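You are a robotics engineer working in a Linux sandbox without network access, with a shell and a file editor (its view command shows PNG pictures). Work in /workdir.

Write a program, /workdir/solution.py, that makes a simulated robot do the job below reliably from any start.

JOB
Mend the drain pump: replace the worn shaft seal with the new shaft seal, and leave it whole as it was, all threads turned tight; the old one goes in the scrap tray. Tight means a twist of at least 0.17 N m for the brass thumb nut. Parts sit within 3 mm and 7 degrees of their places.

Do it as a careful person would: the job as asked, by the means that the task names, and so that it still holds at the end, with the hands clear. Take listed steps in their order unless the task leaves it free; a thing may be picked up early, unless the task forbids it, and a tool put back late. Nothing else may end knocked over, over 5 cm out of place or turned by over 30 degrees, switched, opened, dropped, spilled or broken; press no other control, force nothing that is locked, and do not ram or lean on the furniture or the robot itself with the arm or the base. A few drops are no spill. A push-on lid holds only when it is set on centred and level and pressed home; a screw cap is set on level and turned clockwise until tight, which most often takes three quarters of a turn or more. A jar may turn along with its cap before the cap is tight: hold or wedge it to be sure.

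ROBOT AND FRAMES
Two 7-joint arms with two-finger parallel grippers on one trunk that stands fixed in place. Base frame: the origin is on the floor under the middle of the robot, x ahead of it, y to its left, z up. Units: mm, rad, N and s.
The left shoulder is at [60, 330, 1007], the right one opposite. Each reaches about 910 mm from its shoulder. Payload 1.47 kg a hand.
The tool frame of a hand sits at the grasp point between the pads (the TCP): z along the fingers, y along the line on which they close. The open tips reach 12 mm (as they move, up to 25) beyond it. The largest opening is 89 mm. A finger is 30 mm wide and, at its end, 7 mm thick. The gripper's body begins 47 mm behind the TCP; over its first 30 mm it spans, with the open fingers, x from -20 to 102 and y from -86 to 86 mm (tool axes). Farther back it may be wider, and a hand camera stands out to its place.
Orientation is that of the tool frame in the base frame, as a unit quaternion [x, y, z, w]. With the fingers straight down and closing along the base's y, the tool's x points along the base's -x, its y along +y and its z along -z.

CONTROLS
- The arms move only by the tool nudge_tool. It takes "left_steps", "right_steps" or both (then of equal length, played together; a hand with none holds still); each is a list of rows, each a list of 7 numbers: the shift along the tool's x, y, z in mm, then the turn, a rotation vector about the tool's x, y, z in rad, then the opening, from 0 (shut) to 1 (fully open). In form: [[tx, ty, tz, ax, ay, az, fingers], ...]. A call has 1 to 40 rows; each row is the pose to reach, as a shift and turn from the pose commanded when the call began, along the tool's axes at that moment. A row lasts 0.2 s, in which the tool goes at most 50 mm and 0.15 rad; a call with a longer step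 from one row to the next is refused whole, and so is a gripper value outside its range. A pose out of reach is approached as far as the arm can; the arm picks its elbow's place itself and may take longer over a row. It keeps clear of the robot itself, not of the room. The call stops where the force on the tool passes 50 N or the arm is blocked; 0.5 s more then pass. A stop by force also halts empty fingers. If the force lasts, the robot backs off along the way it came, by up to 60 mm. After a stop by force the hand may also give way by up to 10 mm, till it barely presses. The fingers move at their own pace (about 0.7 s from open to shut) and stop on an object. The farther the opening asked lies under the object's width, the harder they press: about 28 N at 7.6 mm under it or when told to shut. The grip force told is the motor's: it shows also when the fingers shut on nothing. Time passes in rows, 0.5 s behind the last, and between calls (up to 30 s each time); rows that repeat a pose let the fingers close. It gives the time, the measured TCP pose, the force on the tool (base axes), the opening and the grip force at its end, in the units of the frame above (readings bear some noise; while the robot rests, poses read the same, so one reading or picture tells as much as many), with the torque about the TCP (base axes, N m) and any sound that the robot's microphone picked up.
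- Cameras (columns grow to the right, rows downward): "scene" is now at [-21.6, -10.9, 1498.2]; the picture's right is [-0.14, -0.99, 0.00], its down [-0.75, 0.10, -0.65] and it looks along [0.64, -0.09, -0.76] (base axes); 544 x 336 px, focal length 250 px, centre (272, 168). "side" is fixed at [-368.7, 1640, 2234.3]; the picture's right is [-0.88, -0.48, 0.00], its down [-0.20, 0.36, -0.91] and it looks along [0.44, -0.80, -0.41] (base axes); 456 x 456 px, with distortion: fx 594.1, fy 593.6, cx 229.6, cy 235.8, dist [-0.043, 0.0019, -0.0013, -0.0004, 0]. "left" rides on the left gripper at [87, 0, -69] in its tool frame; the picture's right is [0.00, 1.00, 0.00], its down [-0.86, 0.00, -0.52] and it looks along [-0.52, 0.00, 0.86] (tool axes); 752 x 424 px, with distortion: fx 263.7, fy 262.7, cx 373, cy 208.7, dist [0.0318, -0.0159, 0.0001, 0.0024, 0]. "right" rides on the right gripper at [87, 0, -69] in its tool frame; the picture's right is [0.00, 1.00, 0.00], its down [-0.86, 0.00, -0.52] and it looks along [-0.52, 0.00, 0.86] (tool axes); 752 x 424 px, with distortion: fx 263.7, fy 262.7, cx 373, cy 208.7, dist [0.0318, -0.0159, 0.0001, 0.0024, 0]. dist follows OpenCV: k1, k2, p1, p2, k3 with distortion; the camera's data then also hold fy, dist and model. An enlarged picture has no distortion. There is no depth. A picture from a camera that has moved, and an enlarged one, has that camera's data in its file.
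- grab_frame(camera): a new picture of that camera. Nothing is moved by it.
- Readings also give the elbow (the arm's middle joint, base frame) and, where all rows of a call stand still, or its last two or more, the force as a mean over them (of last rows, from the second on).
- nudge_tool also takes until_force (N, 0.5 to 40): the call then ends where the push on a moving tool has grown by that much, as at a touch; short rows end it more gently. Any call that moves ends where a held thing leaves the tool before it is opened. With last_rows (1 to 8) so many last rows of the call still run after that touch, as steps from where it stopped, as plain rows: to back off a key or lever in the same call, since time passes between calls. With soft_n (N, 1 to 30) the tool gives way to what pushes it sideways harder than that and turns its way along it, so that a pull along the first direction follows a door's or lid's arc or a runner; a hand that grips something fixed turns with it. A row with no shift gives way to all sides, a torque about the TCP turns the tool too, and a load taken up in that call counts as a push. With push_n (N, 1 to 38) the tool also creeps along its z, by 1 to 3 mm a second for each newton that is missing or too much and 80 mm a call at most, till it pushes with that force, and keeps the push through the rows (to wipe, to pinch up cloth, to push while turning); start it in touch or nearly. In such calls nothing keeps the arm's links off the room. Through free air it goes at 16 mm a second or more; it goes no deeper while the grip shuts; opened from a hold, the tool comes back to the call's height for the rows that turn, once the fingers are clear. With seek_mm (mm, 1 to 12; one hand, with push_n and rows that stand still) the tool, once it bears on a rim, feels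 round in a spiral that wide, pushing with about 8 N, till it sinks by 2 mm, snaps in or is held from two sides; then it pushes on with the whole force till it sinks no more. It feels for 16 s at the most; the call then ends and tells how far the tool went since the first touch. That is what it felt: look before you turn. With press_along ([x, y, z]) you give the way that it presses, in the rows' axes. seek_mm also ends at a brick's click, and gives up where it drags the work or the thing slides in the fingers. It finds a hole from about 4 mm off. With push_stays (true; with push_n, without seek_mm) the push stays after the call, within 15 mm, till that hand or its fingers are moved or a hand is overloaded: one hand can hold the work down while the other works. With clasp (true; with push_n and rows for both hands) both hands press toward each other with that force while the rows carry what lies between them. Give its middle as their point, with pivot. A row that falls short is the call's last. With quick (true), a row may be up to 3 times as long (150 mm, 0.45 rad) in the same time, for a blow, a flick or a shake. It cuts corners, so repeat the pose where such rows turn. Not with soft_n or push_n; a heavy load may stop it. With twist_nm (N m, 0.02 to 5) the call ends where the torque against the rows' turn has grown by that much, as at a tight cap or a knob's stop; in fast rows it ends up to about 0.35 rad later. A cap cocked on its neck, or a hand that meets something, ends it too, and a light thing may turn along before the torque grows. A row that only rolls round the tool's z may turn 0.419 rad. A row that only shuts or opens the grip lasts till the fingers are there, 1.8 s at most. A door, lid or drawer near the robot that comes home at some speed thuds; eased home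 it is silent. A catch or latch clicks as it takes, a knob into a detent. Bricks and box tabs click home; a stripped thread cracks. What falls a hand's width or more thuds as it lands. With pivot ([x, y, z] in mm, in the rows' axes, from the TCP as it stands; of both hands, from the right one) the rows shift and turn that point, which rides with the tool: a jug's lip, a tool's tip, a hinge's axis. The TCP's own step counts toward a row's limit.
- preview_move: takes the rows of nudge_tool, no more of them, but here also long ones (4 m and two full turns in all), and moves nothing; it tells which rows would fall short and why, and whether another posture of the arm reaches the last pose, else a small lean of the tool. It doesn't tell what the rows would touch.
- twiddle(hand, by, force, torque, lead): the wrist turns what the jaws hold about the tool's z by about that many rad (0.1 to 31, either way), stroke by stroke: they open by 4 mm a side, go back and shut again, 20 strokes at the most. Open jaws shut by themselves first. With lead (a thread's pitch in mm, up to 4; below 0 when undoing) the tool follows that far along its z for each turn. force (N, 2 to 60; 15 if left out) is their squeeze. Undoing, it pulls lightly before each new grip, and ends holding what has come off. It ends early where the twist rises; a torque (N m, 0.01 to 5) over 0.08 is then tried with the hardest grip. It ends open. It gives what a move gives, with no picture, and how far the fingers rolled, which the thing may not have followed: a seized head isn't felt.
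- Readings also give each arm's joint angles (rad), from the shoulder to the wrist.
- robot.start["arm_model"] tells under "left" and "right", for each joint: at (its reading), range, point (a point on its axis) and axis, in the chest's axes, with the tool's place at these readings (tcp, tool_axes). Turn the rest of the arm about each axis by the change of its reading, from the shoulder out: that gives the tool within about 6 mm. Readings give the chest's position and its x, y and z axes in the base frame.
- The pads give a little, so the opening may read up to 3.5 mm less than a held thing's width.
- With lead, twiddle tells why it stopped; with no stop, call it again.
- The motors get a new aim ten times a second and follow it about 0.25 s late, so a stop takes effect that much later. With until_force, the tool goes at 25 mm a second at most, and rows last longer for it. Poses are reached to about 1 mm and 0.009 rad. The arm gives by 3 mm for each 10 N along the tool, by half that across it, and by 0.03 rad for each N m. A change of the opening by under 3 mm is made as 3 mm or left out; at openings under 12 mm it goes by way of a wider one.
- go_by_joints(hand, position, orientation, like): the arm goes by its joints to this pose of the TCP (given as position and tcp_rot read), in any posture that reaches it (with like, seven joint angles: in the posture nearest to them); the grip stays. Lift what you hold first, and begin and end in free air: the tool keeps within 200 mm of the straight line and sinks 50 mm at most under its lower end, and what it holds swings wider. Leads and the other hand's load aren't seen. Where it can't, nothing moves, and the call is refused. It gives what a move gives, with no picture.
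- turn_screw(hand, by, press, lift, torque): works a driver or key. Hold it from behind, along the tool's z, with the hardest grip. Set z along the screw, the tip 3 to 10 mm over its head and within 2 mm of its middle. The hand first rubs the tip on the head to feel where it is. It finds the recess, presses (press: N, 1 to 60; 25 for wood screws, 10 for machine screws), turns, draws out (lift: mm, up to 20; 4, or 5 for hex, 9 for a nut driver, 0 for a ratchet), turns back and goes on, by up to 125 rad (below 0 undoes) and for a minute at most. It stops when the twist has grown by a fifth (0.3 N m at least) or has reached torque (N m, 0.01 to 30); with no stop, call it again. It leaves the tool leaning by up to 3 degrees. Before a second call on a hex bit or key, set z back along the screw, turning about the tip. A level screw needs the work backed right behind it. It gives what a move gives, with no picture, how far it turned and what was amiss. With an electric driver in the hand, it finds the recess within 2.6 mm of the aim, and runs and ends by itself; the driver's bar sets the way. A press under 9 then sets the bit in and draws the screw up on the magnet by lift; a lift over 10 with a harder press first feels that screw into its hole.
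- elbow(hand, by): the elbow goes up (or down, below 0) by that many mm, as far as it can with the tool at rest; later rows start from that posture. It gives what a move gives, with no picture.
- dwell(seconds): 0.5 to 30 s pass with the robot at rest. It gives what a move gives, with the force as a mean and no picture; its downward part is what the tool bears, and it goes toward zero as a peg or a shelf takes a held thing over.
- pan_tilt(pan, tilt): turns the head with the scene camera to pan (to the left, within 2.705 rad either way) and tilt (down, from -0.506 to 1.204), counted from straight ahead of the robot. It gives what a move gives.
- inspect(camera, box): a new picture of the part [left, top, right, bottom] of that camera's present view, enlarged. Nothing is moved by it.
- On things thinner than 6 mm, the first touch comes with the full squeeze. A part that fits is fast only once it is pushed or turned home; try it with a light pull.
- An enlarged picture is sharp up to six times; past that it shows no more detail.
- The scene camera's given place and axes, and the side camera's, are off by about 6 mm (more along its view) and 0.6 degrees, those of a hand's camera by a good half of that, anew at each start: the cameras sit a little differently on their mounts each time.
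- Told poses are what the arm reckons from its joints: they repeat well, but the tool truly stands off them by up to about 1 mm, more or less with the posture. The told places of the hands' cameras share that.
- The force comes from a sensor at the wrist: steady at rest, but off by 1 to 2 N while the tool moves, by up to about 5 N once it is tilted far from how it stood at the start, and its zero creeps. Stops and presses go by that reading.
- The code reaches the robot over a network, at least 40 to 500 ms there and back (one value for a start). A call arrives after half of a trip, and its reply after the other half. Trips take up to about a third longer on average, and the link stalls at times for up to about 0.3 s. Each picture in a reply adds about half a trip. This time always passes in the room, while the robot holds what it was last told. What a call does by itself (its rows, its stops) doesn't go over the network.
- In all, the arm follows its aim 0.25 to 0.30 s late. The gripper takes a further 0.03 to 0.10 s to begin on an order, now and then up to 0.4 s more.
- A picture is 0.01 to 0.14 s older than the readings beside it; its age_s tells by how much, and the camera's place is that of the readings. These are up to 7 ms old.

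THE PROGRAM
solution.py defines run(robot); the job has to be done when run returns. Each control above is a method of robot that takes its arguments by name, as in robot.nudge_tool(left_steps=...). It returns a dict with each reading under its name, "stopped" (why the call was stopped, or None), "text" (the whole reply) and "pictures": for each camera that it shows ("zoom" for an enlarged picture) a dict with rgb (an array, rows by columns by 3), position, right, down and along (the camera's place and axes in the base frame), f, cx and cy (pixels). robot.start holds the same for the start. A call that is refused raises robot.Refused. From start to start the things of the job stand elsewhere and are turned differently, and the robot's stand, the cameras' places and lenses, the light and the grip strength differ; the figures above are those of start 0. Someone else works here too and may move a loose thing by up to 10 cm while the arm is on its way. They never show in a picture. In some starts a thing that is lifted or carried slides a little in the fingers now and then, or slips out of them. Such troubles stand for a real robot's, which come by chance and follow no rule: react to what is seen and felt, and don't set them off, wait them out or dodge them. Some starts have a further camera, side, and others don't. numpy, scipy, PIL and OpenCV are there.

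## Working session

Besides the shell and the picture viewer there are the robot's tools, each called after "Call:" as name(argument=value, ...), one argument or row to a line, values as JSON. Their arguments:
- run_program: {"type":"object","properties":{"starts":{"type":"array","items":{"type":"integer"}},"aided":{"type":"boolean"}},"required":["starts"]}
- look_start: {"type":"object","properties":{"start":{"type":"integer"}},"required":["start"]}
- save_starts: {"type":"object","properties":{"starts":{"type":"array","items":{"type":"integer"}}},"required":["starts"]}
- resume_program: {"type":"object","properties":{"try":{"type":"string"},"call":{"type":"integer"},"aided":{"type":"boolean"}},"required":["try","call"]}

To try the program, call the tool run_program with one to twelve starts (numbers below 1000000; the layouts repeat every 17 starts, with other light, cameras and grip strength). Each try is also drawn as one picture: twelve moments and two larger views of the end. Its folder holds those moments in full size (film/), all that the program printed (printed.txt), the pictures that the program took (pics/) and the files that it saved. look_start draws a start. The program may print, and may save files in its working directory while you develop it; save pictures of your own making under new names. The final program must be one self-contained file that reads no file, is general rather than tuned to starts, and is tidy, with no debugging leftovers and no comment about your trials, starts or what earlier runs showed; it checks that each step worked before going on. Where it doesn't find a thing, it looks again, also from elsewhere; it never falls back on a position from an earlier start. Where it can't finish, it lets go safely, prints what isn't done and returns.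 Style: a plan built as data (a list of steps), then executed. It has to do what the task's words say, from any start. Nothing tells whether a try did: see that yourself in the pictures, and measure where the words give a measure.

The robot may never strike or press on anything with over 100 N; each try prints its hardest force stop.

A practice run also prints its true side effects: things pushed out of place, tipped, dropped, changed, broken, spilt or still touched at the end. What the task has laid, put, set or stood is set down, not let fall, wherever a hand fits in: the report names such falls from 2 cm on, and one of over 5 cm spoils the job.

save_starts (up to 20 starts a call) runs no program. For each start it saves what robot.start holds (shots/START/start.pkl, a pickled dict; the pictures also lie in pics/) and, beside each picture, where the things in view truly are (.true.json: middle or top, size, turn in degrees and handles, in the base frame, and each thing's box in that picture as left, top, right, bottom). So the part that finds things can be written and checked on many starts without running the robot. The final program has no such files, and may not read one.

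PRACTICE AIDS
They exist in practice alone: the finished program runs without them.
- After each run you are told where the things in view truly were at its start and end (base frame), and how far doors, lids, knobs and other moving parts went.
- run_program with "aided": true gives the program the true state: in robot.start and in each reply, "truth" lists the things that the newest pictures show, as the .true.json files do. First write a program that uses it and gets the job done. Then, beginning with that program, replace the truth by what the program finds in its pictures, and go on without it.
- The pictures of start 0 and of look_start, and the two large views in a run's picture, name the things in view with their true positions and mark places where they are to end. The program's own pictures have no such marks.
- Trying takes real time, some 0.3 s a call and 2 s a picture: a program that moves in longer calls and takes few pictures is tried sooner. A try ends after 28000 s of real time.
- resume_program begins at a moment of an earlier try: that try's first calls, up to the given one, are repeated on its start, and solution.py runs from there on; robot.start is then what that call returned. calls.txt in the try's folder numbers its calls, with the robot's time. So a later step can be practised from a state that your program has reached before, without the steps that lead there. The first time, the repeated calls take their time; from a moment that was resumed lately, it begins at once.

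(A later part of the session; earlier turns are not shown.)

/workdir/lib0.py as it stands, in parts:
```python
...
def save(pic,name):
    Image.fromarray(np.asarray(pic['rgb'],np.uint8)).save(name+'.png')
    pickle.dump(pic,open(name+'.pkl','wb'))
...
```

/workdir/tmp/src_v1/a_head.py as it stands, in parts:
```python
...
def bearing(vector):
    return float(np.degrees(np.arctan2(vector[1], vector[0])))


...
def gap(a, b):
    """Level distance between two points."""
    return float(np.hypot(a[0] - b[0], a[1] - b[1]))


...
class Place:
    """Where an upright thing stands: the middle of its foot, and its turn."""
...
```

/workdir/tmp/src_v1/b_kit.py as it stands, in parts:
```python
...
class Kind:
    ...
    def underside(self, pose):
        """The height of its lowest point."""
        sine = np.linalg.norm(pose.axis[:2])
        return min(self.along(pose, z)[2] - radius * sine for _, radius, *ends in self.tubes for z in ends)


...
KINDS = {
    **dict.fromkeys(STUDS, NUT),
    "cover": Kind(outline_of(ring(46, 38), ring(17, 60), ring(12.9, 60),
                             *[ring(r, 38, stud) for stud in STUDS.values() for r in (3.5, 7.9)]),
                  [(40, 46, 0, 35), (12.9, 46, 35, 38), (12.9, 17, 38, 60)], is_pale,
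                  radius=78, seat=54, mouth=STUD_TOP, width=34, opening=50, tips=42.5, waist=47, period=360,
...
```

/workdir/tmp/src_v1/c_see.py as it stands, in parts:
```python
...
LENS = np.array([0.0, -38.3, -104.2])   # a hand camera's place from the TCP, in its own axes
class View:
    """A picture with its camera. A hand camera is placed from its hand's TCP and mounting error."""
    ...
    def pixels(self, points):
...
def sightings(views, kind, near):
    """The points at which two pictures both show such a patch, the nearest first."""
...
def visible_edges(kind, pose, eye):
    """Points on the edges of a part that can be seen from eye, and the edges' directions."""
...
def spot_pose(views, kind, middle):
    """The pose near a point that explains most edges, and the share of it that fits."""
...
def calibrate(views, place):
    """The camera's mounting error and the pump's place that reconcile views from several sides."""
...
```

Call:
run_program(
  starts=[34,35,36,37,38,39,40,41,42,43,44,45],
)

```text
start 34: the program ran to its end; ended at 1705 s after 1042 calls; force stops 0; side effects: none; picture: runs/028_start34/film.png
truly, at the start (base frame, mm): new shaft seal middle [709.0, -82.0, 748.0], turned -113.0 degrees; back plate middle [665.0, 30.0, 798.0], turned -90.0 degrees; pump cover middle [661.0, 30.0, 824.0], turned -90.0 degrees; brass thumb nut middle [720.0, 30.0, 840.0], turned -90.0 degrees; brass thumb nut middle [642.0, 80.0, 840.0], turned -90.0 degrees; brass thumb nut middle [642.0, -20.0, 840.0], turned -90.0 degrees; scrap tray top [519.0, -139.0, 744.0], turned -40.0 degrees; scrap tray middle [519.0, -139.0, 752.0], turned -40.0 degrees; pump kit board middle [620.0, 30.0, 735.0], turned -90.0 degrees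; pump motor middle [665.0, 30.0, 792.0], turned -90.0 degrees
truly, at the end (base frame, mm): new shaft seal middle [665.0, 32.0, 796.0], turned 20.0 degrees; back plate middle [666.0, 31.0, 798.0], turned -91.0 degrees; impeller middle [665.0, 32.0, 818.0], turned -91.0 degrees; pump cover middle [661.0, 31.0, 824.0], turned -90.0 degrees; impeller cap middle [665.0, 32.0, 835.0], turned -90.0 degrees; brass thumb nut middle [720.0, 31.0, 840.0], turned -84.0 degrees; brass thumb nut middle [642.0, 82.0, 840.0], turned -47.0 degrees; brass thumb nut middle [642.0, -18.0, 840.0], turned -5.0 degrees; worn shaft seal middle [521.0, -139.0, 752.0], turned -45.0 degrees; scrap tray top [520.0, -139.0, 744.0], turned -40.0 degrees; scrap tray middle [520.0, -139.0, 752.0], turned -40.0 degrees
unscrew far nut: the far nut slipped out of the fingers
The left nut stands up to a twist of 0.28 N m.
The right nut stands up to a twist of 0.28 N m.
The far nut stands up to a twist of 0.30 N m.
The pump is mended.

start 35: the program ran to its end; ended at 1551 s after 1015 calls; force stops 0; side effects: none; picture: runs/028_start35/film.png
truly, at the start (base frame, mm): new shaft seal middle [612.0, 18.0, 748.0], turned 170.0 degrees; back plate middle [715.0, 130.0, 798.0], turned -90.0 degrees; pump cover middle [711.0, 130.0, 824.0], turned -90.0 degrees; brass thumb nut middle [770.0, 130.0, 840.0], turned -90.0 degrees; brass thumb nut middle [692.0, 180.0, 840.0], turned -90.0 degrees; brass thumb nut middle [692.0, 80.0, 840.0], turned -90.0 degrees; scrap tray top [760.0, -115.0, 744.0], turned -90.0 degrees; pump kit board middle [670.0, 130.0, 735.0], turned -90.0 degrees; pump motor middle [715.0, 130.0, 792.0], turned -90.0 degrees
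truly, at the end (base frame, mm): new shaft seal middle [716.0, 131.0, 796.0], turned -161.0 degrees; back plate middle [716.0, 131.0, 798.0], turned -94.0 degrees; impeller middle [716.0, 131.0, 818.0], turned -90.0 degrees; pump cover middle [711.0, 132.0, 824.0], turned -90.0 degrees; impeller cap middle [716.0, 131.0, 835.0], turned -86.0 degrees; brass thumb nut middle [771.0, 131.0, 840.0], turned -2.0 degrees; brass thumb nut middle [693.0, 181.0, 840.0], turned -12.0 degrees; brass thumb nut middle [693.0, 81.0, 840.0], turned -4.0 degrees; worn shaft seal middle [762.0, -113.0, 752.0], turned -105.0 degrees; scrap tray top [761.0, -115.0, 744.0], turned -90.0 degrees
The left nut stands up to a twist of 0.27 N m.
The right nut stands up to a twist of 0.37 N m.
The far nut stands up to a twist of 0.30 N m.
The pump is mended.

start 36: the program ran to its end; ended at 1740 s after 1061 calls; force stops 0; side effects: none; picture: runs/028_start36/film.png
truly, at the start (base frame, mm): new shaft seal middle [577.0, -270.0, 748.0], turned -101.0 degrees; back plate middle [665.0, -20.0, 798.0], turned -90.0 degrees; pump cover middle [661.0, -20.0, 824.0], turned -90.0 degrees; brass thumb nut middle [720.0, -20.0, 840.0], turned -90.0 degrees; brass thumb nut middle [642.0, 30.0, 840.0], turned -90.0 degrees; brass thumb nut middle [642.0, -70.0, 840.0], turned -90.0 degrees; scrap tray top [710.0, -265.0, 744.0], turned -90.0 degrees; scrap tray middle [710.0, -265.0, 752.0], turned -90.0 degrees; pump kit board middle [620.0, -20.0, 735.0], turned -90.0 degrees; pump motor middle [665.0, -20.0, 792.0], turned -90.0 degrees
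truly, at the end (base frame, mm): back plate middle [666.0, -19.0, 798.0], turned -90.0 degrees; impeller middle [666.0, -19.0, 818.0], turned -89.0 degrees; pump cover middle [662.0, -18.0, 824.0], turned -90.0 degrees; impeller cap middle [666.0, -19.0, 835.0], turned -90.0 degrees; brass thumb nut middle [721.0, -18.0, 840.0], turned -13.0 degrees; brass thumb nut middle [643.0, 31.0, 840.0], turned -9.0 degrees; brass thumb nut middle [644.0, -69.0, 840.0], turned -84.0 degrees; worn shaft seal middle [712.0, -264.0, 752.0], turned -100.0 degrees; scrap tray top [711.0, -265.0, 744.0], turned -90.0 degrees; scrap tray middle [711.0, -265.0, 752.0], turned -90.0 degrees
The left nut stands up to a twist of 0.29 N m.
The right nut stands up to a twist of 0.29 N m.
The far nut stands up to a twist of 0.30 N m.
The pump is mended.

start 37: the program ran to its end; ended at 1367 s after 920 calls; force stops 0; side effects: none; picture: runs/028_start37/film.png
truly, at the start (base frame, mm): new shaft seal middle [471.0, 67.0, 748.0], turned 169.0 degrees; back plate middle [615.0, 180.0, 798.0], turned -90.0 degrees; pump cover middle [611.0, 180.0, 824.0], turned -90.0 degrees; impeller cap middle [615.0, 180.0, 835.0], turned -90.0 degrees; brass thumb nut middle [670.0, 180.0, 840.0], turned -90.0 degrees; brass thumb nut middle [592.0, 230.0, 840.0], turned -90.0 degrees; brass thumb nut middle [592.0, 130.0, 840.0], turned -90.0 degrees; scrap tray top [597.0, -23.0, 744.0], turned 10.0 degrees; scrap tray middle [597.0, -23.0, 752.0], turned 10.0 degrees; pump motor middle [615.0, 180.0, 792.0], turned -90.0 degrees; pump kit board middle [570.0, 180.0, 735.0], turned -90.0 degrees
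truly, at the end (base frame, mm): back plate middle [617.0, 180.0, 798.0], turned -90.0 degrees; impeller middle [617.0, 180.0, 818.0], turned -90.0 degrees; pump cover middle [612.0, 180.0, 824.0], turned -91.0 degrees; impeller cap middle [617.0, 180.0, 835.0], turned -91.0 degrees; brass thumb nut middle [672.0, 180.0, 840.0], turned -6.0 degrees; brass thumb nut middle [594.0, 231.0, 840.0], turned -11.0 degrees; brass thumb nut middle [593.0, 131.0, 840.0], turned -10.0 degrees; worn shaft seal middle [599.0, -23.0, 752.0], turned -162.0 degrees; scrap tray top [598.0, -23.0, 744.0], turned 10.0 degrees; pump kit board middle [571.0, 180.0, 735.0], turned -90.0 degrees; pump motor middle [617.0, 180.0, 792.0], turned -91.0 degrees
screw on far nut: the far nut slipped out of the fingers
The left nut stands up to a twist of 0.43 N m.
The right nut stands up to a twist of 0.34 N m.
The far nut stands up to a twist of 0.30 N m.
The pump is mended.

start 38: the program ran to its end; ended at 1460 s after 874 calls; force stops 0; side effects: none; picture: runs/028_start38/film.png
truly, at the start (base frame, mm): new shaft seal middle [456.0, -100.0, 748.0], turned -143.0 degrees; back plate middle [615.0, 130.0, 798.0], turned -90.0 degrees; pump cover middle [611.0, 130.0, 824.0], turned -90.0 degrees; brass thumb nut middle [670.0, 130.0, 840.0], turned -90.0 degrees; brass thumb nut middle [592.0, 180.0, 840.0], turned -90.0 degrees; brass thumb nut middle [592.0, 80.0, 840.0], turned -90.0 degrees; scrap tray top [591.0, -61.0, 744.0], turned 125.0 degrees; scrap tray middle [591.0, -61.0, 752.0], turned 125.0 degrees; pump kit board middle [570.0, 130.0, 735.0], turned -90.0 degrees; pump motor middle [615.0, 130.0, 792.0], turned -90.0 degrees
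truly, at the end (base frame, mm): back plate middle [618.0, 129.0, 798.0], turned -91.0 degrees; impeller middle [617.0, 129.0, 818.0], turned -91.0 degrees; pump cover middle [612.0, 128.0, 824.0], turned -91.0 degrees; impeller cap middle [617.0, 129.0, 835.0], turned -90.0 degrees; brass thumb nut middle [672.0, 128.0, 840.0], turned -5.0 degrees; brass thumb nut middle [594.0, 179.0, 840.0], turned -39.0 degrees; brass thumb nut middle [593.0, 79.0, 840.0], turned -1.0 degrees; worn shaft seal middle [593.0, -63.0, 752.0], turned -75.0 degrees; scrap tray top [592.0, -62.0, 744.0], turned 125.0 degrees; pump kit board middle [571.0, 129.0, 735.0], turned -90.0 degrees; pump motor middle [617.0, 129.0, 792.0], turned -91.0 degrees
The left nut stands up to a twist of 0.30 N m.
The right nut stands up to a twist of 0.28 N m.
The far nut stands up to a twist of 0.29 N m.
The pump is mended.

start 39: the program ran to its end; ended at 1595 s after 960 calls; force stops 0; side effects: none; picture: runs/028_start39/film.png
truly, at the start (base frame, mm): new shaft seal middle [475.0, -71.0, 748.0], turned -133.0 degrees; back plate middle [665.0, 130.0, 798.0], turned -90.0 degrees; pump cover middle [661.0, 130.0, 824.0], turned -90.0 degrees; brass thumb nut middle [720.0, 130.0, 840.0], turned -90.0 degrees; brass thumb nut middle [642.0, 180.0, 840.0], turned -90.0 degrees; brass thumb nut middle [642.0, 80.0, 840.0], turned -90.0 degrees; scrap tray top [646.0, -65.0, 744.0], turned -74.0 degrees; pump kit board middle [620.0, 130.0, 735.0], turned -90.0 degrees; pump motor middle [665.0, 130.0, 792.0], turned -90.0 degrees; scrap tray middle [646.0, -65.0, 752.0], turned -74.0 degrees
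truly, at the end (base frame, mm): back plate middle [667.0, 129.0, 798.0], turned -90.0 degrees; impeller middle [666.0, 129.0, 818.0], turned -90.0 degrees; pump cover middle [662.0, 129.0, 824.0], turned -90.0 degrees; impeller cap middle [666.0, 129.0, 835.0], turned -102.0 degrees; brass thumb nut middle [721.0, 129.0, 840.0], turned 5.0 degrees; brass thumb nut middle [643.0, 179.0, 840.0], turned -18.0 degrees; brass thumb nut middle [643.0, 79.0, 840.0], turned 1.0 degrees; worn shaft seal middle [648.0, -63.0, 752.0], turned -101.0 degrees; scrap tray top [647.0, -65.0, 744.0], turned -74.0 degrees; pump kit board middle [621.0, 130.0, 735.0], turned -90.0 degrees; pump motor middle [666.0, 129.0, 792.0], turned -90.0 degrees
take off impeller: the impeller slipped out of the fingers
The left nut stands up to a twist of 0.28 N m.
The right nut stands up to a twist of 0.29 N m.
The far nut stands up to a twist of 0.27 N m.
The pump is mended.

start 40: the program ran to its end; ended at 1183 s after 800 calls; force stops 0; side effects: none; picture: runs/028_start40/film.png
truly, at the start (base frame, mm): new shaft seal middle [430.0, -271.0, 748.0], turned -57.0 degrees; back plate middle [615.0, -20.0, 798.0], turned -90.0 degrees; pump cover middle [610.0, -20.0, 824.0], turned -90.0 degrees; brass thumb nut middle [670.0, -20.0, 840.0], turned -90.0 degrees; brass thumb nut middle [592.0, 30.0, 840.0], turned -90.0 degrees; brass thumb nut middle [592.0, -70.0, 840.0], turned -90.0 degrees; scrap tray top [555.0, -178.0, 744.0], turned -90.0 degrees; scrap tray middle [555.0, -178.0, 752.0], turned -90.0 degrees; pump motor middle [615.0, -20.0, 792.0], turned -90.0 degrees; pump kit board middle [570.0, -20.0, 735.0], turned -90.0 degrees
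truly, at the end (base frame, mm): new shaft seal middle [430.0, -271.0, 748.0], turned -57.0 degrees; back plate middle [615.0, -20.0, 798.0], turned -90.0 degrees; impeller middle [615.0, -20.0, 818.0], turned -90.0 degrees; pump cover middle [582.0, 45.0, 812.0], turned -54.0 degrees; impeller cap middle [615.0, -20.0, 835.0], turned -90.0 degrees; brass thumb nut middle [441.0, 235.0, 748.0], turned -112.0 degrees; brass thumb nut middle [441.0, 115.0, 748.0], turned -131.0 degrees; brass thumb nut middle [441.0, 175.0, 748.0], turned -116.0 degrees; scrap tray top [555.0, -178.0, 744.0], turned -90.0 degrees; scrap tray middle [555.0, -178.0, 752.0], turned -90.0 degrees
take off cover: the cover slipped out of the fingers
take off cover: the cover is not between the jaws
take off cover: the cover is not between the jaws
take off cover: the cover is not between the jaws
take off cover: the cover is not between the jaws
take off cover: the cover is not between the jaws
Not done: take off cover; take off cap; take off impeller; take off back plate; take off worn seal; scrap worn seal; put on new seal; put on back plate; put on impeller; put on cap; put on cover; screw on left nut; screw on right nut; screw on far nut; tighten left nut; tighten right nut; tighten far nut; finish

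start 41: the program ran to its end; ended at 1476 s after 993 calls; force stops 0; side effects: none; picture: runs/028_start41/film.png
truly, at the start (base frame, mm): new shaft seal middle [546.0, -116.0, 748.0], turned -10.0 degrees; back plate middle [715.0, 130.0, 798.0], turned -90.0 degrees; pump cover middle [711.0, 130.0, 824.0], turned -90.0 degrees; brass thumb nut middle [770.0, 130.0, 840.0], turned -90.0 degrees; brass thumb nut middle [692.0, 180.0, 840.0], turned -90.0 degrees; brass thumb nut middle [692.0, 80.0, 840.0], turned -90.0 degrees; scrap tray top [667.0, -80.0, 744.0], turned -103.0 degrees; scrap tray middle [667.0, -80.0, 752.0], turned -103.0 degrees; pump kit board middle [670.0, 130.0, 735.0], turned -90.0 degrees
truly, at the end (base frame, mm): new shaft seal middle [715.0, 131.0, 796.0], turned -10.0 degrees; back plate middle [716.0, 131.0, 798.0], turned -93.0 degrees; impeller middle [715.0, 131.0, 818.0], turned -90.0 degrees; pump cover middle [711.0, 131.0, 824.0], turned -90.0 degrees; impeller cap middle [716.0, 131.0, 836.0], turned -90.0 degrees; brass thumb nut middle [770.0, 131.0, 840.0], turned 2.0 degrees; brass thumb nut middle [692.0, 181.0, 840.0], turned -24.0 degrees; brass thumb nut middle [692.0, 81.0, 840.0], turned -2.0 degrees; worn shaft seal middle [668.0, -79.0, 752.0], turned -123.0 degrees; scrap tray top [668.0, -80.0, 744.0], turned -103.0 degrees
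The left nut stands up to a twist of 0.31 N m.
The right nut stands up to a twist of 0.28 N m.
The far nut stands up to a twist of 0.29 N m.
The pump is mended.

start 42: the program ran to its end; ended at 1529 s after 898 calls; force stops 0; side effects: none; picture: runs/028_start42/film.png
truly, at the start (base frame, mm): new shaft seal middle [557.0, -3.0, 748.0], turned 0.0 degrees; back plate middle [665.0, 130.0, 798.0], turned -90.0 degrees; pump cover middle [661.0, 130.0, 824.0], turned -90.0 degrees; brass thumb nut middle [720.0, 130.0, 840.0], turned -90.0 degrees; brass thumb nut middle [642.0, 180.0, 840.0], turned -90.0 degrees; brass thumb nut middle [642.0, 80.0, 840.0], turned -90.0 degrees; scrap tray top [605.0, -106.0, 744.0], turned -166.0 degrees; scrap tray middle [605.0, -106.0, 752.0], turned -166.0 degrees; pump kit board middle [620.0, 130.0, 735.0], turned -90.0 degrees; pump motor middle [665.0, 130.0, 792.0], turned -90.0 degrees
truly, at the end (base frame, mm): new shaft seal middle [665.0, 130.0, 796.0], turned 0.0 degrees; back plate middle [666.0, 130.0, 798.0], turned -90.0 degrees; impeller middle [665.0, 130.0, 818.0], turned -90.0 degrees; pump cover middle [661.0, 130.0, 824.0], turned -90.0 degrees; impeller cap middle [665.0, 130.0, 835.0], turned -90.0 degrees; brass thumb nut middle [720.0, 130.0, 840.0], turned -12.0 degrees; brass thumb nut middle [642.0, 180.0, 840.0], turned -32.0 degrees; brass thumb nut middle [642.0, 80.0, 840.0], turned -22.0 degrees; worn shaft seal middle [606.0, -106.0, 752.0], turned -136.0 degrees; scrap tray top [605.0, -106.0, 744.0], turned -166.0 degrees; pump kit board middle [621.0, 130.0, 735.0], turned -90.0 degrees; scrap tray middle [605.0, -106.0, 752.0], turned -166.0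 degrees; pump motor middle [665.0, 130.0, 792.0], turned -90.0 degrees
The left nut stands up to a twist of 0.38 N m.
The right nut stands up to a twist of 0.28 N m.
The far nut stands up to a twist of 0.32 N m.
The pump is mended.

start 43: the program ran to its end; ended at 1675 s after 1046 calls; force stops 0; side effects: none; picture: runs/028_start43/film.png
truly, at the start (base frame, mm): new shaft seal middle [571.0, 19.0, 748.0], turned 105.0 degrees; back plate middle [715.0, 80.0, 798.0], turned -90.0 degrees; pump cover middle [711.0, 80.0, 824.0], turned -90.0 degrees; brass thumb nut middle [770.0, 80.0, 840.0], turned -90.0 degrees; brass thumb nut middle [692.0, 130.0, 840.0], turned -90.0 degrees; brass thumb nut middle [692.0, 30.0, 840.0], turned -90.0 degrees; scrap tray top [710.0, -113.0, 744.0], turned 63.0 degrees; scrap tray middle [710.0, -113.0, 752.0], turned 63.0 degrees; pump kit board middle [670.0, 80.0, 735.0], turned -90.0 degrees; pump motor middle [715.0, 80.0, 792.0], turned -90.0 degrees
truly, at the end (base frame, mm): back plate middle [716.0, 79.0, 798.0], turned -89.0 degrees; impeller middle [716.0, 80.0, 818.0], turned -89.0 degrees; pump cover middle [712.0, 79.0, 824.0], turned -90.0 degrees; impeller cap middle [716.0, 80.0, 835.0], turned -90.0 degrees; brass thumb nut middle [771.0, 80.0, 840.0], turned 54.0 degrees; brass thumb nut middle [692.0, 129.0, 840.0], turned -30.0 degrees; brass thumb nut middle [693.0, 30.0, 840.0], turned 3.0 degrees; worn shaft seal middle [711.0, -113.0, 752.0], turned -161.0 degrees; scrap tray top [711.0, -113.0, 744.0], turned 63.0 degrees
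put on cover: the cover slipped out of the fingers
The left nut stands up to a twist of 0.35 N m.
The right nut stands up to a twist of 0.28 N m.
The far nut stands up to a twist of 0.34 N m.
The pump is mended.

start 44: the program ran to its end; ended at 1378 s after 880 calls; force stops 0; side effects: none; picture: runs/028_start44/film.png
truly, at the start (base frame, mm): new shaft seal middle [538.0, 88.0, 748.0], turned 118.0 degrees; back plate middle [665.0, 130.0, 798.0], turned -90.0 degrees; pump cover middle [661.0, 130.0, 824.0], turned -90.0 degrees; brass thumb nut middle [720.0, 130.0, 840.0], turned -90.0 degrees; brass thumb nut middle [642.0, 180.0, 840.0], turned -90.0 degrees; brass thumb nut middle [642.0, 80.0, 840.0], turned -90.0 degrees; scrap tray top [509.0, -137.0, 744.0], turned -65.0 degrees; scrap tray middle [509.0, -137.0, 752.0], turned -65.0 degrees; pump kit board middle [620.0, 130.0, 735.0], turned -90.0 degrees
truly, at the end (base frame, mm): back plate middle [666.0, 131.0, 798.0], turned -90.0 degrees; impeller middle [665.0, 131.0, 818.0], turned -90.0 degrees; pump cover middle [661.0, 131.0, 824.0], turned -90.0 degrees; impeller cap middle [665.0, 131.0, 835.0], turned -90.0 degrees; brass thumb nut middle [720.0, 131.0, 840.0], turned -11.0 degrees; brass thumb nut middle [642.0, 181.0, 840.0], turned -22.0 degrees; brass thumb nut middle [642.0, 81.0, 840.0], turned -18.0 degrees; worn shaft seal middle [510.0, -135.0, 752.0], turned -90.0 degrees; scrap tray top [510.0, -137.0, 744.0], turned -65.0 degrees; scrap tray middle [510.0, -137.0, 752.0], turned -65.0 degrees; pump kit board middle [621.0, 130.0, 735.0], turned -90.0 degrees; pump motor middle [665.0, 131.0, 792.0], turned -90.0 degrees
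The left nut stands up to a twist of 0.32 N m.
The right nut stands up to a twist of 0.35 N m.
The far nut stands up to a twist of 0.29 N m.
The pump is mended.

start 45: the program ran to its end; ended at 1383 s after 869 calls; force stops 0; side effects: none; picture: runs/028_start45/film.png
truly, at the start (base frame, mm): new shaft seal middle [606.0, 23.0, 748.0], turned 91.0 degrees; back plate middle [665.0, 180.0, 798.0], turned -90.0 degrees; pump cover middle [661.0, 180.0, 824.0], turned -90.0 degrees; brass thumb nut middle [720.0, 180.0, 840.0], turned -90.0 degrees; brass thumb nut middle [642.0, 230.0, 840.0], turned -90.0 degrees; brass thumb nut middle [642.0, 130.0, 840.0], turned -90.0 degrees; scrap tray top [710.0, -65.0, 744.0], turned -90.0 degrees; pump kit board middle [620.0, 180.0, 735.0], turned -90.0 degrees; pump motor middle [665.0, 180.0, 792.0], turned -90.0 degrees
truly, at the end (base frame, mm): new shaft seal middle [667.0, 181.0, 796.0], turned 91.0 degrees; back plate middle [667.0, 181.0, 798.0], turned -89.0 degrees; impeller middle [667.0, 181.0, 818.0], turned -89.0 degrees; pump cover middle [663.0, 181.0, 824.0], turned -90.0 degrees; impeller cap middle [666.0, 181.0, 835.0], turned -90.0 degrees; brass thumb nut middle [721.0, 181.0, 840.0], turned -4.0 degrees; brass thumb nut middle [643.0, 230.0, 840.0], turned -30.0 degrees; brass thumb nut middle [644.0, 131.0, 840.0], turned -13.0 degrees; worn shaft seal middle [712.0, -65.0, 752.0], turned -103.0 degrees; scrap tray top [711.0, -65.0, 744.0], turned -90.0 degrees; pump kit board middle [621.0, 180.0, 735.0], turned -90.0 degrees; pump motor middle [666.0, 181.0, 792.0], turned -90.0 degrees
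The left nut stands up to a twist of 0.29 N m.
The right nut stands up to a twist of 0.30 N m.
The far nut stands up to a twist of 0.33 N m.
The pump is mended.
```

View /workdir/runs/028_start40/film.png

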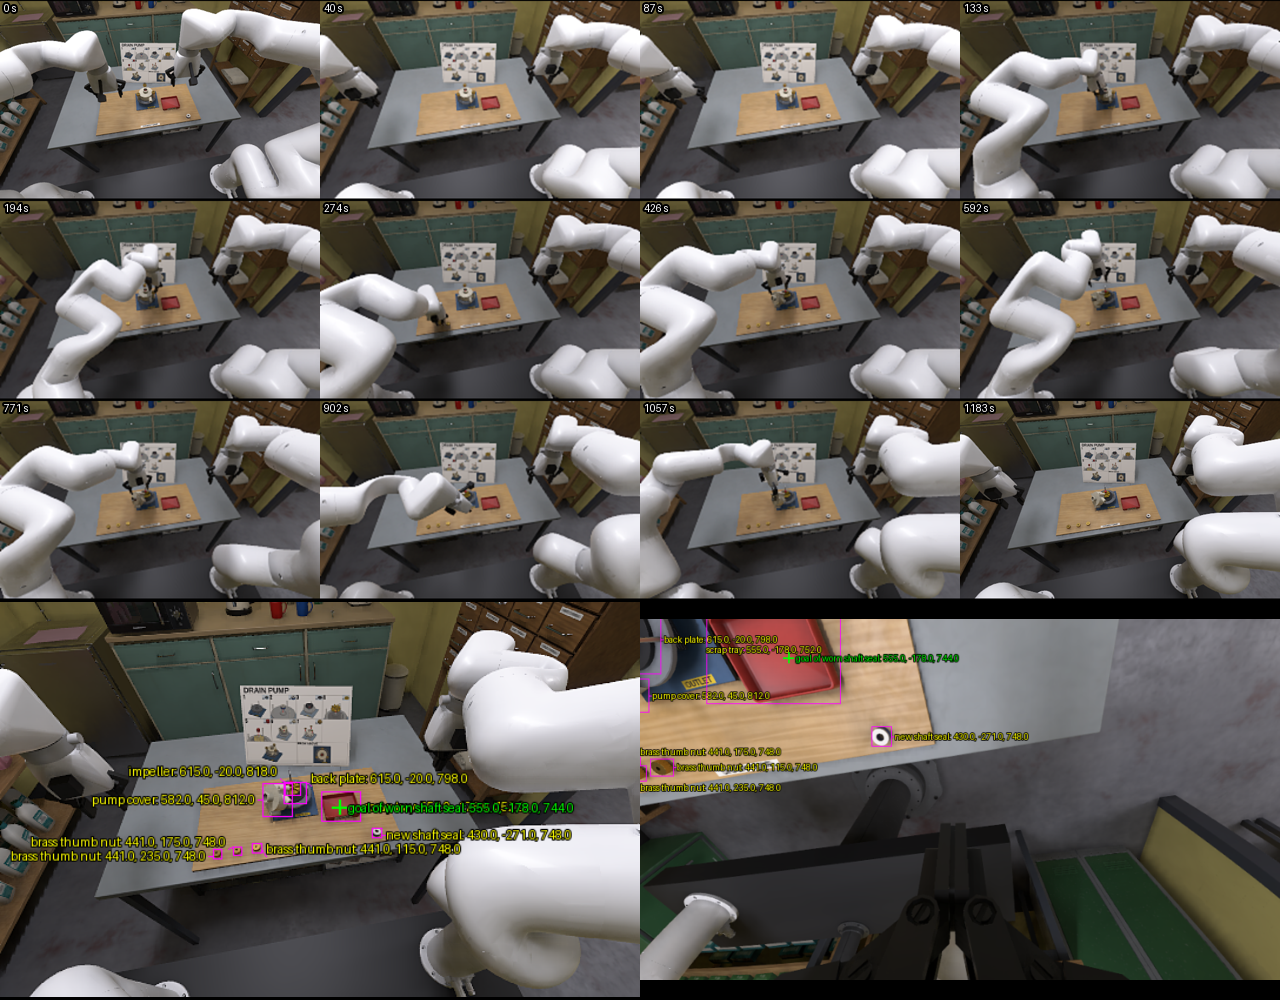

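```bash
cd /workdir; ls runs/028_start40 runs/028_start40/pics | head -60; ls runs/028_start40/pics | wc -l; sed -n 165,260p runs/028_start40/calls.txt | cut -c1-170
```

```text
runs/028_start40:
calls.txt
film
film.png
pics
printed.txt
solution.py

runs/028_start40/pics:
000_left.json
000_left.png
000_right.json
000_right.png
000_scene.json
000_scene.png
000_side.json
000_side.png
007_left.json
007_left.png
010_left.json
010_left.png
011_zoom.json
011_zoom.png
014_left.json
014_left.png
015_zoom.json
015_zoom.png
018_left.json
018_left.png
019_zoom.json
019_zoom.png
033_right.json
033_right.png
035_right.json
035_right.png
038_right.json
038_right.png
040_right.json
040_right.png
046_left.json
046_left.png
047_zoom.json
047_zoom.png
049_left.json
049_left.png
050_zoom.json
050_zoom.png
054_right.json
054_right.png
056_right.json
056_right.png
063_left.json
063_left.png
064_zoom.json
064_zoom.png
066_left.json
066_left.png
067_zoom.json
067_zoom.png
071_right.json
558
165 294.5 s nudge_tool
166 297.3 s nudge_tool
167 300.9 s nudge_tool
168 302.3 s nudge_tool
169 306.5 s nudge_tool
170 310.1 s nudge_tool
171 311.1 s nudge_tool
172 315.9 s nudge_tool
173 319.5 s nudge_tool
174 320.5 s nudge_tool
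175 324.9 s nudge_tool
176 328.5 s nudge_tool
177 329.7 s nudge_tool
178 330.7 s nudge_tool
179 335.1 s nudge_tool
180 338.7 s nudge_tool
181 339.9 s nudge_tool
182 340.9 s nudge_tool
183 345.3 s nudge_tool
184 348.9 s nudge_tool
185 350.1 s nudge_tool
186 351.1 s nudge_tool
187 355.5 s nudge_tool
188 359.1 s nudge_tool
189 360.2 s nudge_tool
190 361.2 s nudge_tool
191 363.6 s nudge_tool
192 364.7 s nudge_tool
193 366.5 s nudge_tool
194 367.9 s nudge_tool
195 369.9 s nudge_tool
196 370.9 s nudge_tool
197 371.9 s nudge_tool
198 373.1 s nudge_tool
199 374.9 s nudge_tool
200 376.1 s nudge_tool
201 377.3 s nudge_tool
202 378.7 s nudge_tool
203 380.3 s nudge_tool
204 382.7 s nudge_tool
205 382.8 s grab_frame
206 382.9 s inspect
207 384.3 s nudge_tool
208 385.3 s nudge_tool
209 386.5 s nudge_tool
210 388.5 s nudge_tool
211 390.1 s nudge_tool
212 391.3 s nudge_tool
213 392.5 s nudge_tool
214 393.7 s nudge_tool
215 394.9 s nudge_tool
216 396.1 s nudge_tool
217 397.3 s nudge_tool
218 398.5 s nudge_tool
219 399.7 s nudge_tool
220 400.9 s nudge_tool
221 402.1 s nudge_tool
222 403.3 s nudge_tool
223 404.5 s nudge_tool
224 405.7 s nudge_tool
225 406.7 s nudge_tool
226 408.2 s nudge_tool
227 410.0 s nudge_tool
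228 412.0 s nudge_tool
229 415.7 s go_by_joints
230 416.7 s nudge_tool
231 418.7 s nudge_tool
232 418.8 s grab_frame
233 420.3 s nudge_tool
234 420.3 s grab_frame
235 422.9 s nudge_tool
236 423.0 s grab_frame
237 423.1 s inspect
238 426.4 s nudge_tool
239 426.5 s grab_frame
240 426.6 s inspect
241 430.3 s nudge_tool
242 430.4 s grab_frame
243 431.9 s nudge_tool
244 432.0 s grab_frame
245 433.7 s nudge_tool
246 433.8 s grab_frame
247 435.3 s nudge_tool
248 435.3 s grab_frame
249 438.5 s nudge_tool
250 442.1 s nudge_tool
251 442.2 s grab_frame
252 442.4 s inspect
253 445.6 s nudge_tool
254 445.7 s grab_frame
255 445.9 s inspect
256 452.3 s nudge_tool
257 455.6 s nudge_tool
258 455.7 s grab_frame
259 455.9 s inspect
260 459.1 s nudge_tool
```

```bash
cd /workdir; python3 - <<'EOF'
from PIL import Image
P='runs/028_start40/pics/'
ims=[Image.open(P+n+'.png').convert('RGB') for n in ('232_left','234_left','237_zoom','240_zoom')]
print([i.size for i in ims])
W=Image.new('RGB',(1504,424+600))
W.paste(ims[0],(0,0));W.paste(ims[1],(752,0))
for k in (2,3):
    i=ims[k]; s=min(752/i.width,600/i.height); W.paste(i.resize((int(i.width*s),int(i.height*s))),(752*(k-2),424))
W.save('tmp/v40.png')
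EOF
cat tmp/xr.py; cat tmp/vl.py | head -50
```

```text
# ---- practice only: rebuilds the job's state at a resumed moment
def revive(robot, s):
    robot.start.setdefault("arm_model", {"left": {"point": [[60, 330, 0]]}, "right": {"point": [[60, -330, 0]]}})
    job = Job(robot); P = lambda p: p and Place(np.array(p[0], float), p[1])
    job.pump, job.tray, job.fitted, job.pinned = P(s["pump"]), P(s["tray"]), set(s["fitted"]), s["pinned"]
    job.loose.update({k: P(v) for k, v in s["loose"].items()})
    job.last_seen.update({k: np.array(v) for k, v in s.get("last_seen", {}).items()})
    for a, m, aim in zip((job.left, job.right), s["mounts"], s.get("aims", (None, None))):
        a.mount = np.array(m, float)
        if aim: a.aim, a.aim_rotation, a.jaws, a.tare = np.array(aim[0]), Rotation.from_quat(aim[1]), aim[2], np.array(aim[3])
    return job
import sys,pickle,time,glob,os
for f in ('a_head','b_kit','c_see'): exec(open(f'/workdir/src/{f}.py').read())
np.set_printoptions(precision=2,suppress=True,linewidth=200)
def draw(view,outline,place,name):
    im=np.clip(view.rgb,0,255).astype(np.uint8)[...,::-1].copy()
    im=cv2.resize(im,None,fx=2,fy=2,interpolation=cv2.INTER_CUBIC)
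    p,n=posed(outline,place,view); u,v=view.pixels(p)
    for a,b in zip(u,v): cv2.circle(im,(int(round(2*a-.5)),int(round(2*b-.5))),1,(0,255,0),-1)
    cv2.imwrite(name,im)
import re,json
from PIL import Image
def arr(s): return np.array(s.split(),float)
def load_views(run):
    """yields (kind 'zoom'/'left'/'right', line index, View, step) and gives all lines"""
    L=open(f'/workdir/runs/{run}/log.txt').read().splitlines()
    files=sorted(f for f in glob.glob(f'/workdir/runs/{run}/pics/*.png') if not os.path.basename(f).startswith('000_'))
    files.sort(key=lambda f:int(os.path.basename(f).split('_')[0]))
    out=[];k=0;step=''
    for i,l in enumerate(L):
        if ' STEP ' in l: step=l.split('STEP ')[1]
        m=re.search(r'#\d+ (grab_frame|inspect) (\w+) tcp \[(.*?)\] mount \[(.*?)\]',l)
        if m:
            out.append((m[1],i,files[k],arr(m[3]),arr(m[4]),step)); k+=1
    assert k==len(files),(k,len(files))
    return L,out
def mkview(f,tcp,mount):
    j=json.load(open(f[:-4]+'.json')); rgb=np.array(Image.open(f).convert('RGB'))
    if 'zoom' in f: rgb=cv2.GaussianBlur(rgb,(0,0),0.7)
    return View({**j,'rgb':rgb},tcp,mount)
def load_drop(f):
    d=pickle.load(open(f,'rb')); vs=[]
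    for pic,tcp,o,ax in d['views']:
        v=View(pic); v.origin,v.axes,v.tcp=o,ax,tcp; vs.append(v)
    d['views']=vs; d['pump']=Place(*d['pump']); d['tray']=Place(*d['tray']); d['loose']={k:Place(*p) for k,p in d['loose'].items()}; d['id']=f.split('start')[1].replace('/drop','.')[:-4]
    return d
def drops(run='019'): return [load_drop(f) for f in sorted(glob.glob(f'/workdir/runs/{run}_start*/drop*.pkl'))]Traceback (most recent call last):
  File "<stdin>", line 3, in <module>
    fp = builtins.open(filename, "rb")
FileNotFoundError: [Errno 2] No such file or directory: 'runs/028_start40/pics/232_left.png'
```

View /workdir/tmp/v40.png

```text
The path /workdir/tmp/v40.png does not exist. Please provide a valid path.
```

```bash
cd /workdir; ls runs/028_start40/pics/*.png | xargs -n1 basename | sort -n | awk -F_ '$1>200' | head -40 | tr '\n' ' '; grep -E "grab_frame|inspect" runs/028_start40/calls.txt | awk '$1>190' | head -40 | awk '{printf "%s ",$1}'; cat runs/028_start40/pics/011_zoom.json
```

```text
240_left.png 241_zoom.png 269_left.png 271_left.png 273_left.png 274_zoom.png 277_left.png 278_zoom.png 280_left.png 282_left.png 284_left.png 286_left.png 289_right.png 290_zoom.png 292_right.png 293_zoom.png 297_left.png 298_zoom.png 300_left.png 301_zoom.png 307_left.png 309_left.png 312_left.png 313_zoom.png 315_left.png 316_zoom.png 318_left.png 320_left.png 322_left.png 324_left.png 326_left.png 327_zoom.png 334_left.png 335_zoom.png 337_left.png 339_left.png 342_right.png 344_right.png 347_left.png 348_zoom.png 205 206 232 234 236 237 239 240 242 244 246 248 251 252 254 255 258 259 261 262 268 270 272 273 275 276 278 280 282 284 286 287 293 294 296 298 301 303 306 307 {"position": [594.1, -93.4, 993.0], "right": [-1.0, 0.0029, -0.0051], "down": [-0.0002, 0.8554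, 0.5179], "along": [0.0058, 0.5179, -0.8554], "f": 414.7, "cx": 422.2, "cy": 309.8, "age_s": 0.044}
```

```bash
cd /workdir; python3 - <<'EOF'
from PIL import Image
P='runs/028_start40/pics/'
ims=[Image.open(P+n+'.png').convert('RGB') for n in ('269_left','271_left','274_zoom','278_zoom')]
print([i.size for i in ims])
W=Image.new('RGB',(1504,424+600))
W.paste(ims[0],(0,0));W.paste(ims[1],(752,0))
for k in (2,3):
    i=ims[k]; s=min(752/i.width,600/i.height); W.paste(i.resize((int(i.width*s),int(i.height*s))),(752*(k-2),424))
W.save('tmp/v40.png')
EOF
```

```text
[(752, 424), (752, 424), (752, 421), (752, 421)]
```

View /workdir/tmp/v40.png

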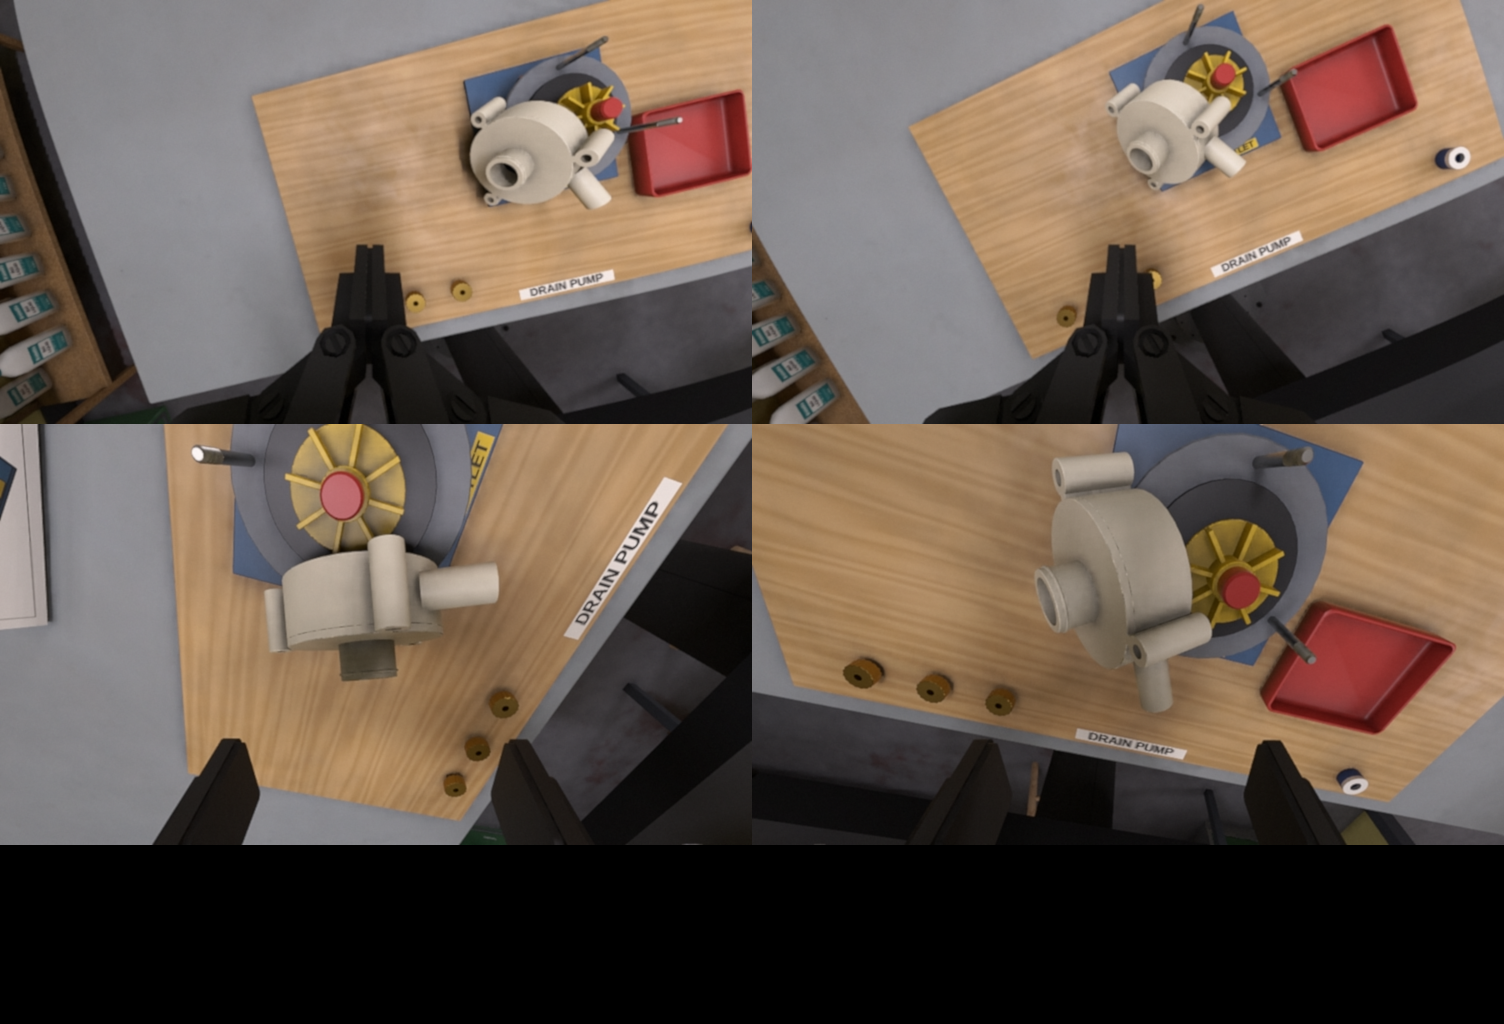

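```bash
cd /workdir; cat > tmp/c40.py <<'EOF'
exec(open('/workdir/tmp/vl.py').read())
P='runs/028_start40/pics/'
def mk(n):
    j=json.load(open(P+n+'.json')); rgb=np.array(Image.open(P+n+'.png').convert('RGB'))
    if 'zoom' in n: rgb=cv2.GaussianBlur(rgb,(0,0),0.7)
    ax=np.array([j[k] for k in('right','down','along')]); tcp=np.array(j['position'])-LENS@ax
    return View({**j,'rgb':rgb},tcp,MOUNT)
MOUNT=np.zeros(6)
vs=[mk(n) for n in('011_zoom','015_zoom','019_zoom')]
MOUNT,pl,sh=calibrate(vs,Place(np.array([615,-20,740.]),0)); print(MOUNT,pl,sh)
k=KINDS['cover']
wide=[mk('269_left'),mk('271_left')]
S=sightings(wide,k,np.array([600,20,740.])); print(S)
vs=[mk('274_zoom'),mk('278_zoom')]
for v,n in zip(vs,('273_left','277_left')): v.wood=mk(n).wood
for m in [S[0],*sightings(vs,k,S[0])[:1],np.array([582,45,812.])]:
    p,s=spot_pose(vs,k,m); print(m,'->',p.middle,p.lean,bearing(p.axis),s,k.underside(p),gap(p.middle,pl.foot))
ims=[]
for v in vs:
    im=np.clip(v.rgb,0,255).astype(np.uint8)[...,::-1].copy(); pts,_=visible_edges(k,p,v.origin); u,w=v.pixels(pts)
    for a,b in zip(u,w): cv2.circle(im,(int(a),int(b)),1,(0,0,255),-1)
    ims.append(im)
cv2.imwrite('tmp/v40.png',np.hstack(ims))
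EOF
python3 tmp/c40.py
```

```text
[ 1.46 -3.55 -2.3  -0.5  -0.15 -0.11] Place(foot=array([613.11, -19.19, 740.  ]), yaw=np.float64(0.004541484021093281)) 0.5020094513893127
[array([584.74,  28.79, 835.19]), array([410.03, -18.03, 742.96])]
[584.74  28.79 835.19] -> [588.16  31.81 833.52] 111.85741872265515 -36.60173345957673 0.13714155554771423 787.8486655209376 56.77779138270202
[582.  45. 812.] -> [587.47  48.7  811.81] 58.42719417553929 111.19283276075164 0.3860495686531067 756.9099058964937 72.5640585712237
```

View /workdir/tmp/v40.png

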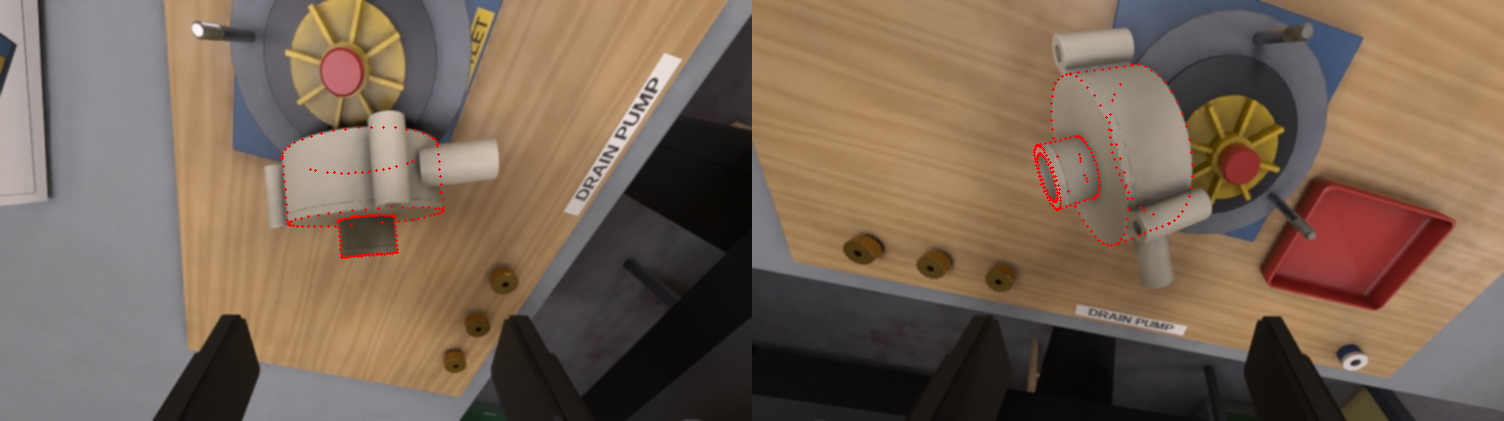

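```bash
cd /workdir; cat tmp/xdrop.py; echo ------; cat tmp/xd.py; ls -d runs/*/ | awk -F_ '{print $1}' | uniq -c | tr '\n' ' '; ls runs/*/drop*.pkl | awk -F_ '{print $1}' | uniq -c; du -sh runs; df -h /workdir | tail -1; cat tmp/st1.py | head -40
```

```text
# ---- practice only: lets go of a part at a random point of a carry, to see how dropped parts come to rest
import pickle, random
_D = {"left": None}
_send = Arm.send
def _dropping_send(self, rows, **o):
    if self.load and _D["left"] is not None and not o:
        prev = np.zeros(3)
        for k, (shift, turn, jaws) in enumerate(rows):
            foot = self.carried.foot + self.aim_rotation.apply(shift)
            if foot[2] > 765: _D["left"] -= np.linalg.norm(shift - prev)
            prev = shift
            if _D["left"] <= 0:
                name, w = self.load.name, self.load.kind.width + 14
                _log("LETGO", name, "foot rel", foot - _D["job"].pump.foot, "moving", self.aim_rotation.apply(rows[-1][0]))
                _D["left"] = None; self.load = None
                _send(self, rows[:k] + [(s, t, w) for s, t, _ in rows[k:k + 2]] + [(*rows[min(k + 1, len(rows) - 1)][:2], w)])
                raise Trouble(f"the {name} slipped out of the fingers")
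    return _send(self, rows, **o)
Arm.send = _dropping_send
------

def run(robot):
    job = Job(robot); _D["job"] = job; arm = job.left
    rnd = random.Random(int(sum(robot.start["left_position"]) * 10) + 1)
    for s in PLAN[:4]: carry_out(job, s)
    def dropped(job, name):
        if job.stance(arm, name, job.find(name)) is None: job.pick(job.right, name); job.park(job.right)
        job.pick(arm, name); _D["left"] = rnd.uniform(30, 200)
        try: job.carry(arm, job.seat_of(name).foot, job.home_yaw); _D["left"] = None; job.park(arm)
        except Trouble as e: _log("DROPPED", e)
        _D["left"] = None
    for name in ("new seal", "left nut"):
        if name in STUDS: carry_out(job, (Job.unscrew, name))
        for k in range(3):
            ok = carry_out(job, (dropped, name)) and carry_out(job, (Job.find, name))
            print(name, k, ok, _T["t"])
            if not ok: break
      1 runs/002       1 runs/003       1 runs/004       1 runs/005       1 runs/006       1 runs/007       1 runs/008       1 runs/009       1 runs/010       1 runs/011      12 runs/012       1 runs/013       1 runs/014       1 runs/015       1 runs/016      12 runs/017       2 runs/018      12 runs/019       1 runs/020       6 runs/021       4 runs/022      12 runs/023       1 runs/024       1 runs/025       1 runs/026      12 runs/027      12 runs/028      68 runs/019
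4.2G	runs
/dev/vda        252G  5.7G   76G   7% /
exec(open('/workdir/tmp/vl.py').read())
def sits(run):
    L,V=load_views(run); out=[]
    for k,i,f,tcp,mount,step in V:
        if k=='inspect' and 'fit sits_true' in L[i+1]:
            m=re.search(r'Place\(\[(.*?)\],(.*?)\)',L[i+1]); name=' '.join(step.split()[2:-2])
            out.append((name,mkview(f,tcp,mount),Place(arr(m[1]),float(m[2])),f))
    return out
if __name__=='__main__':
    ims=[]
    S=sits('023_start18')+[s for s in sits('023_start23')][6:7]
    for name,v,p,f in S:
        draw(v,KINDS[name].outline,p,'/tmp/a.png'); ims.append(cv2.resize(cv2.imread('/tmp/a.png'),(400,400)))
    cv2.imwrite('/workdir/tmp/o.png',np.vstack([np.hstack(ims[:4]),np.hstack(ims[4:8])]))
```

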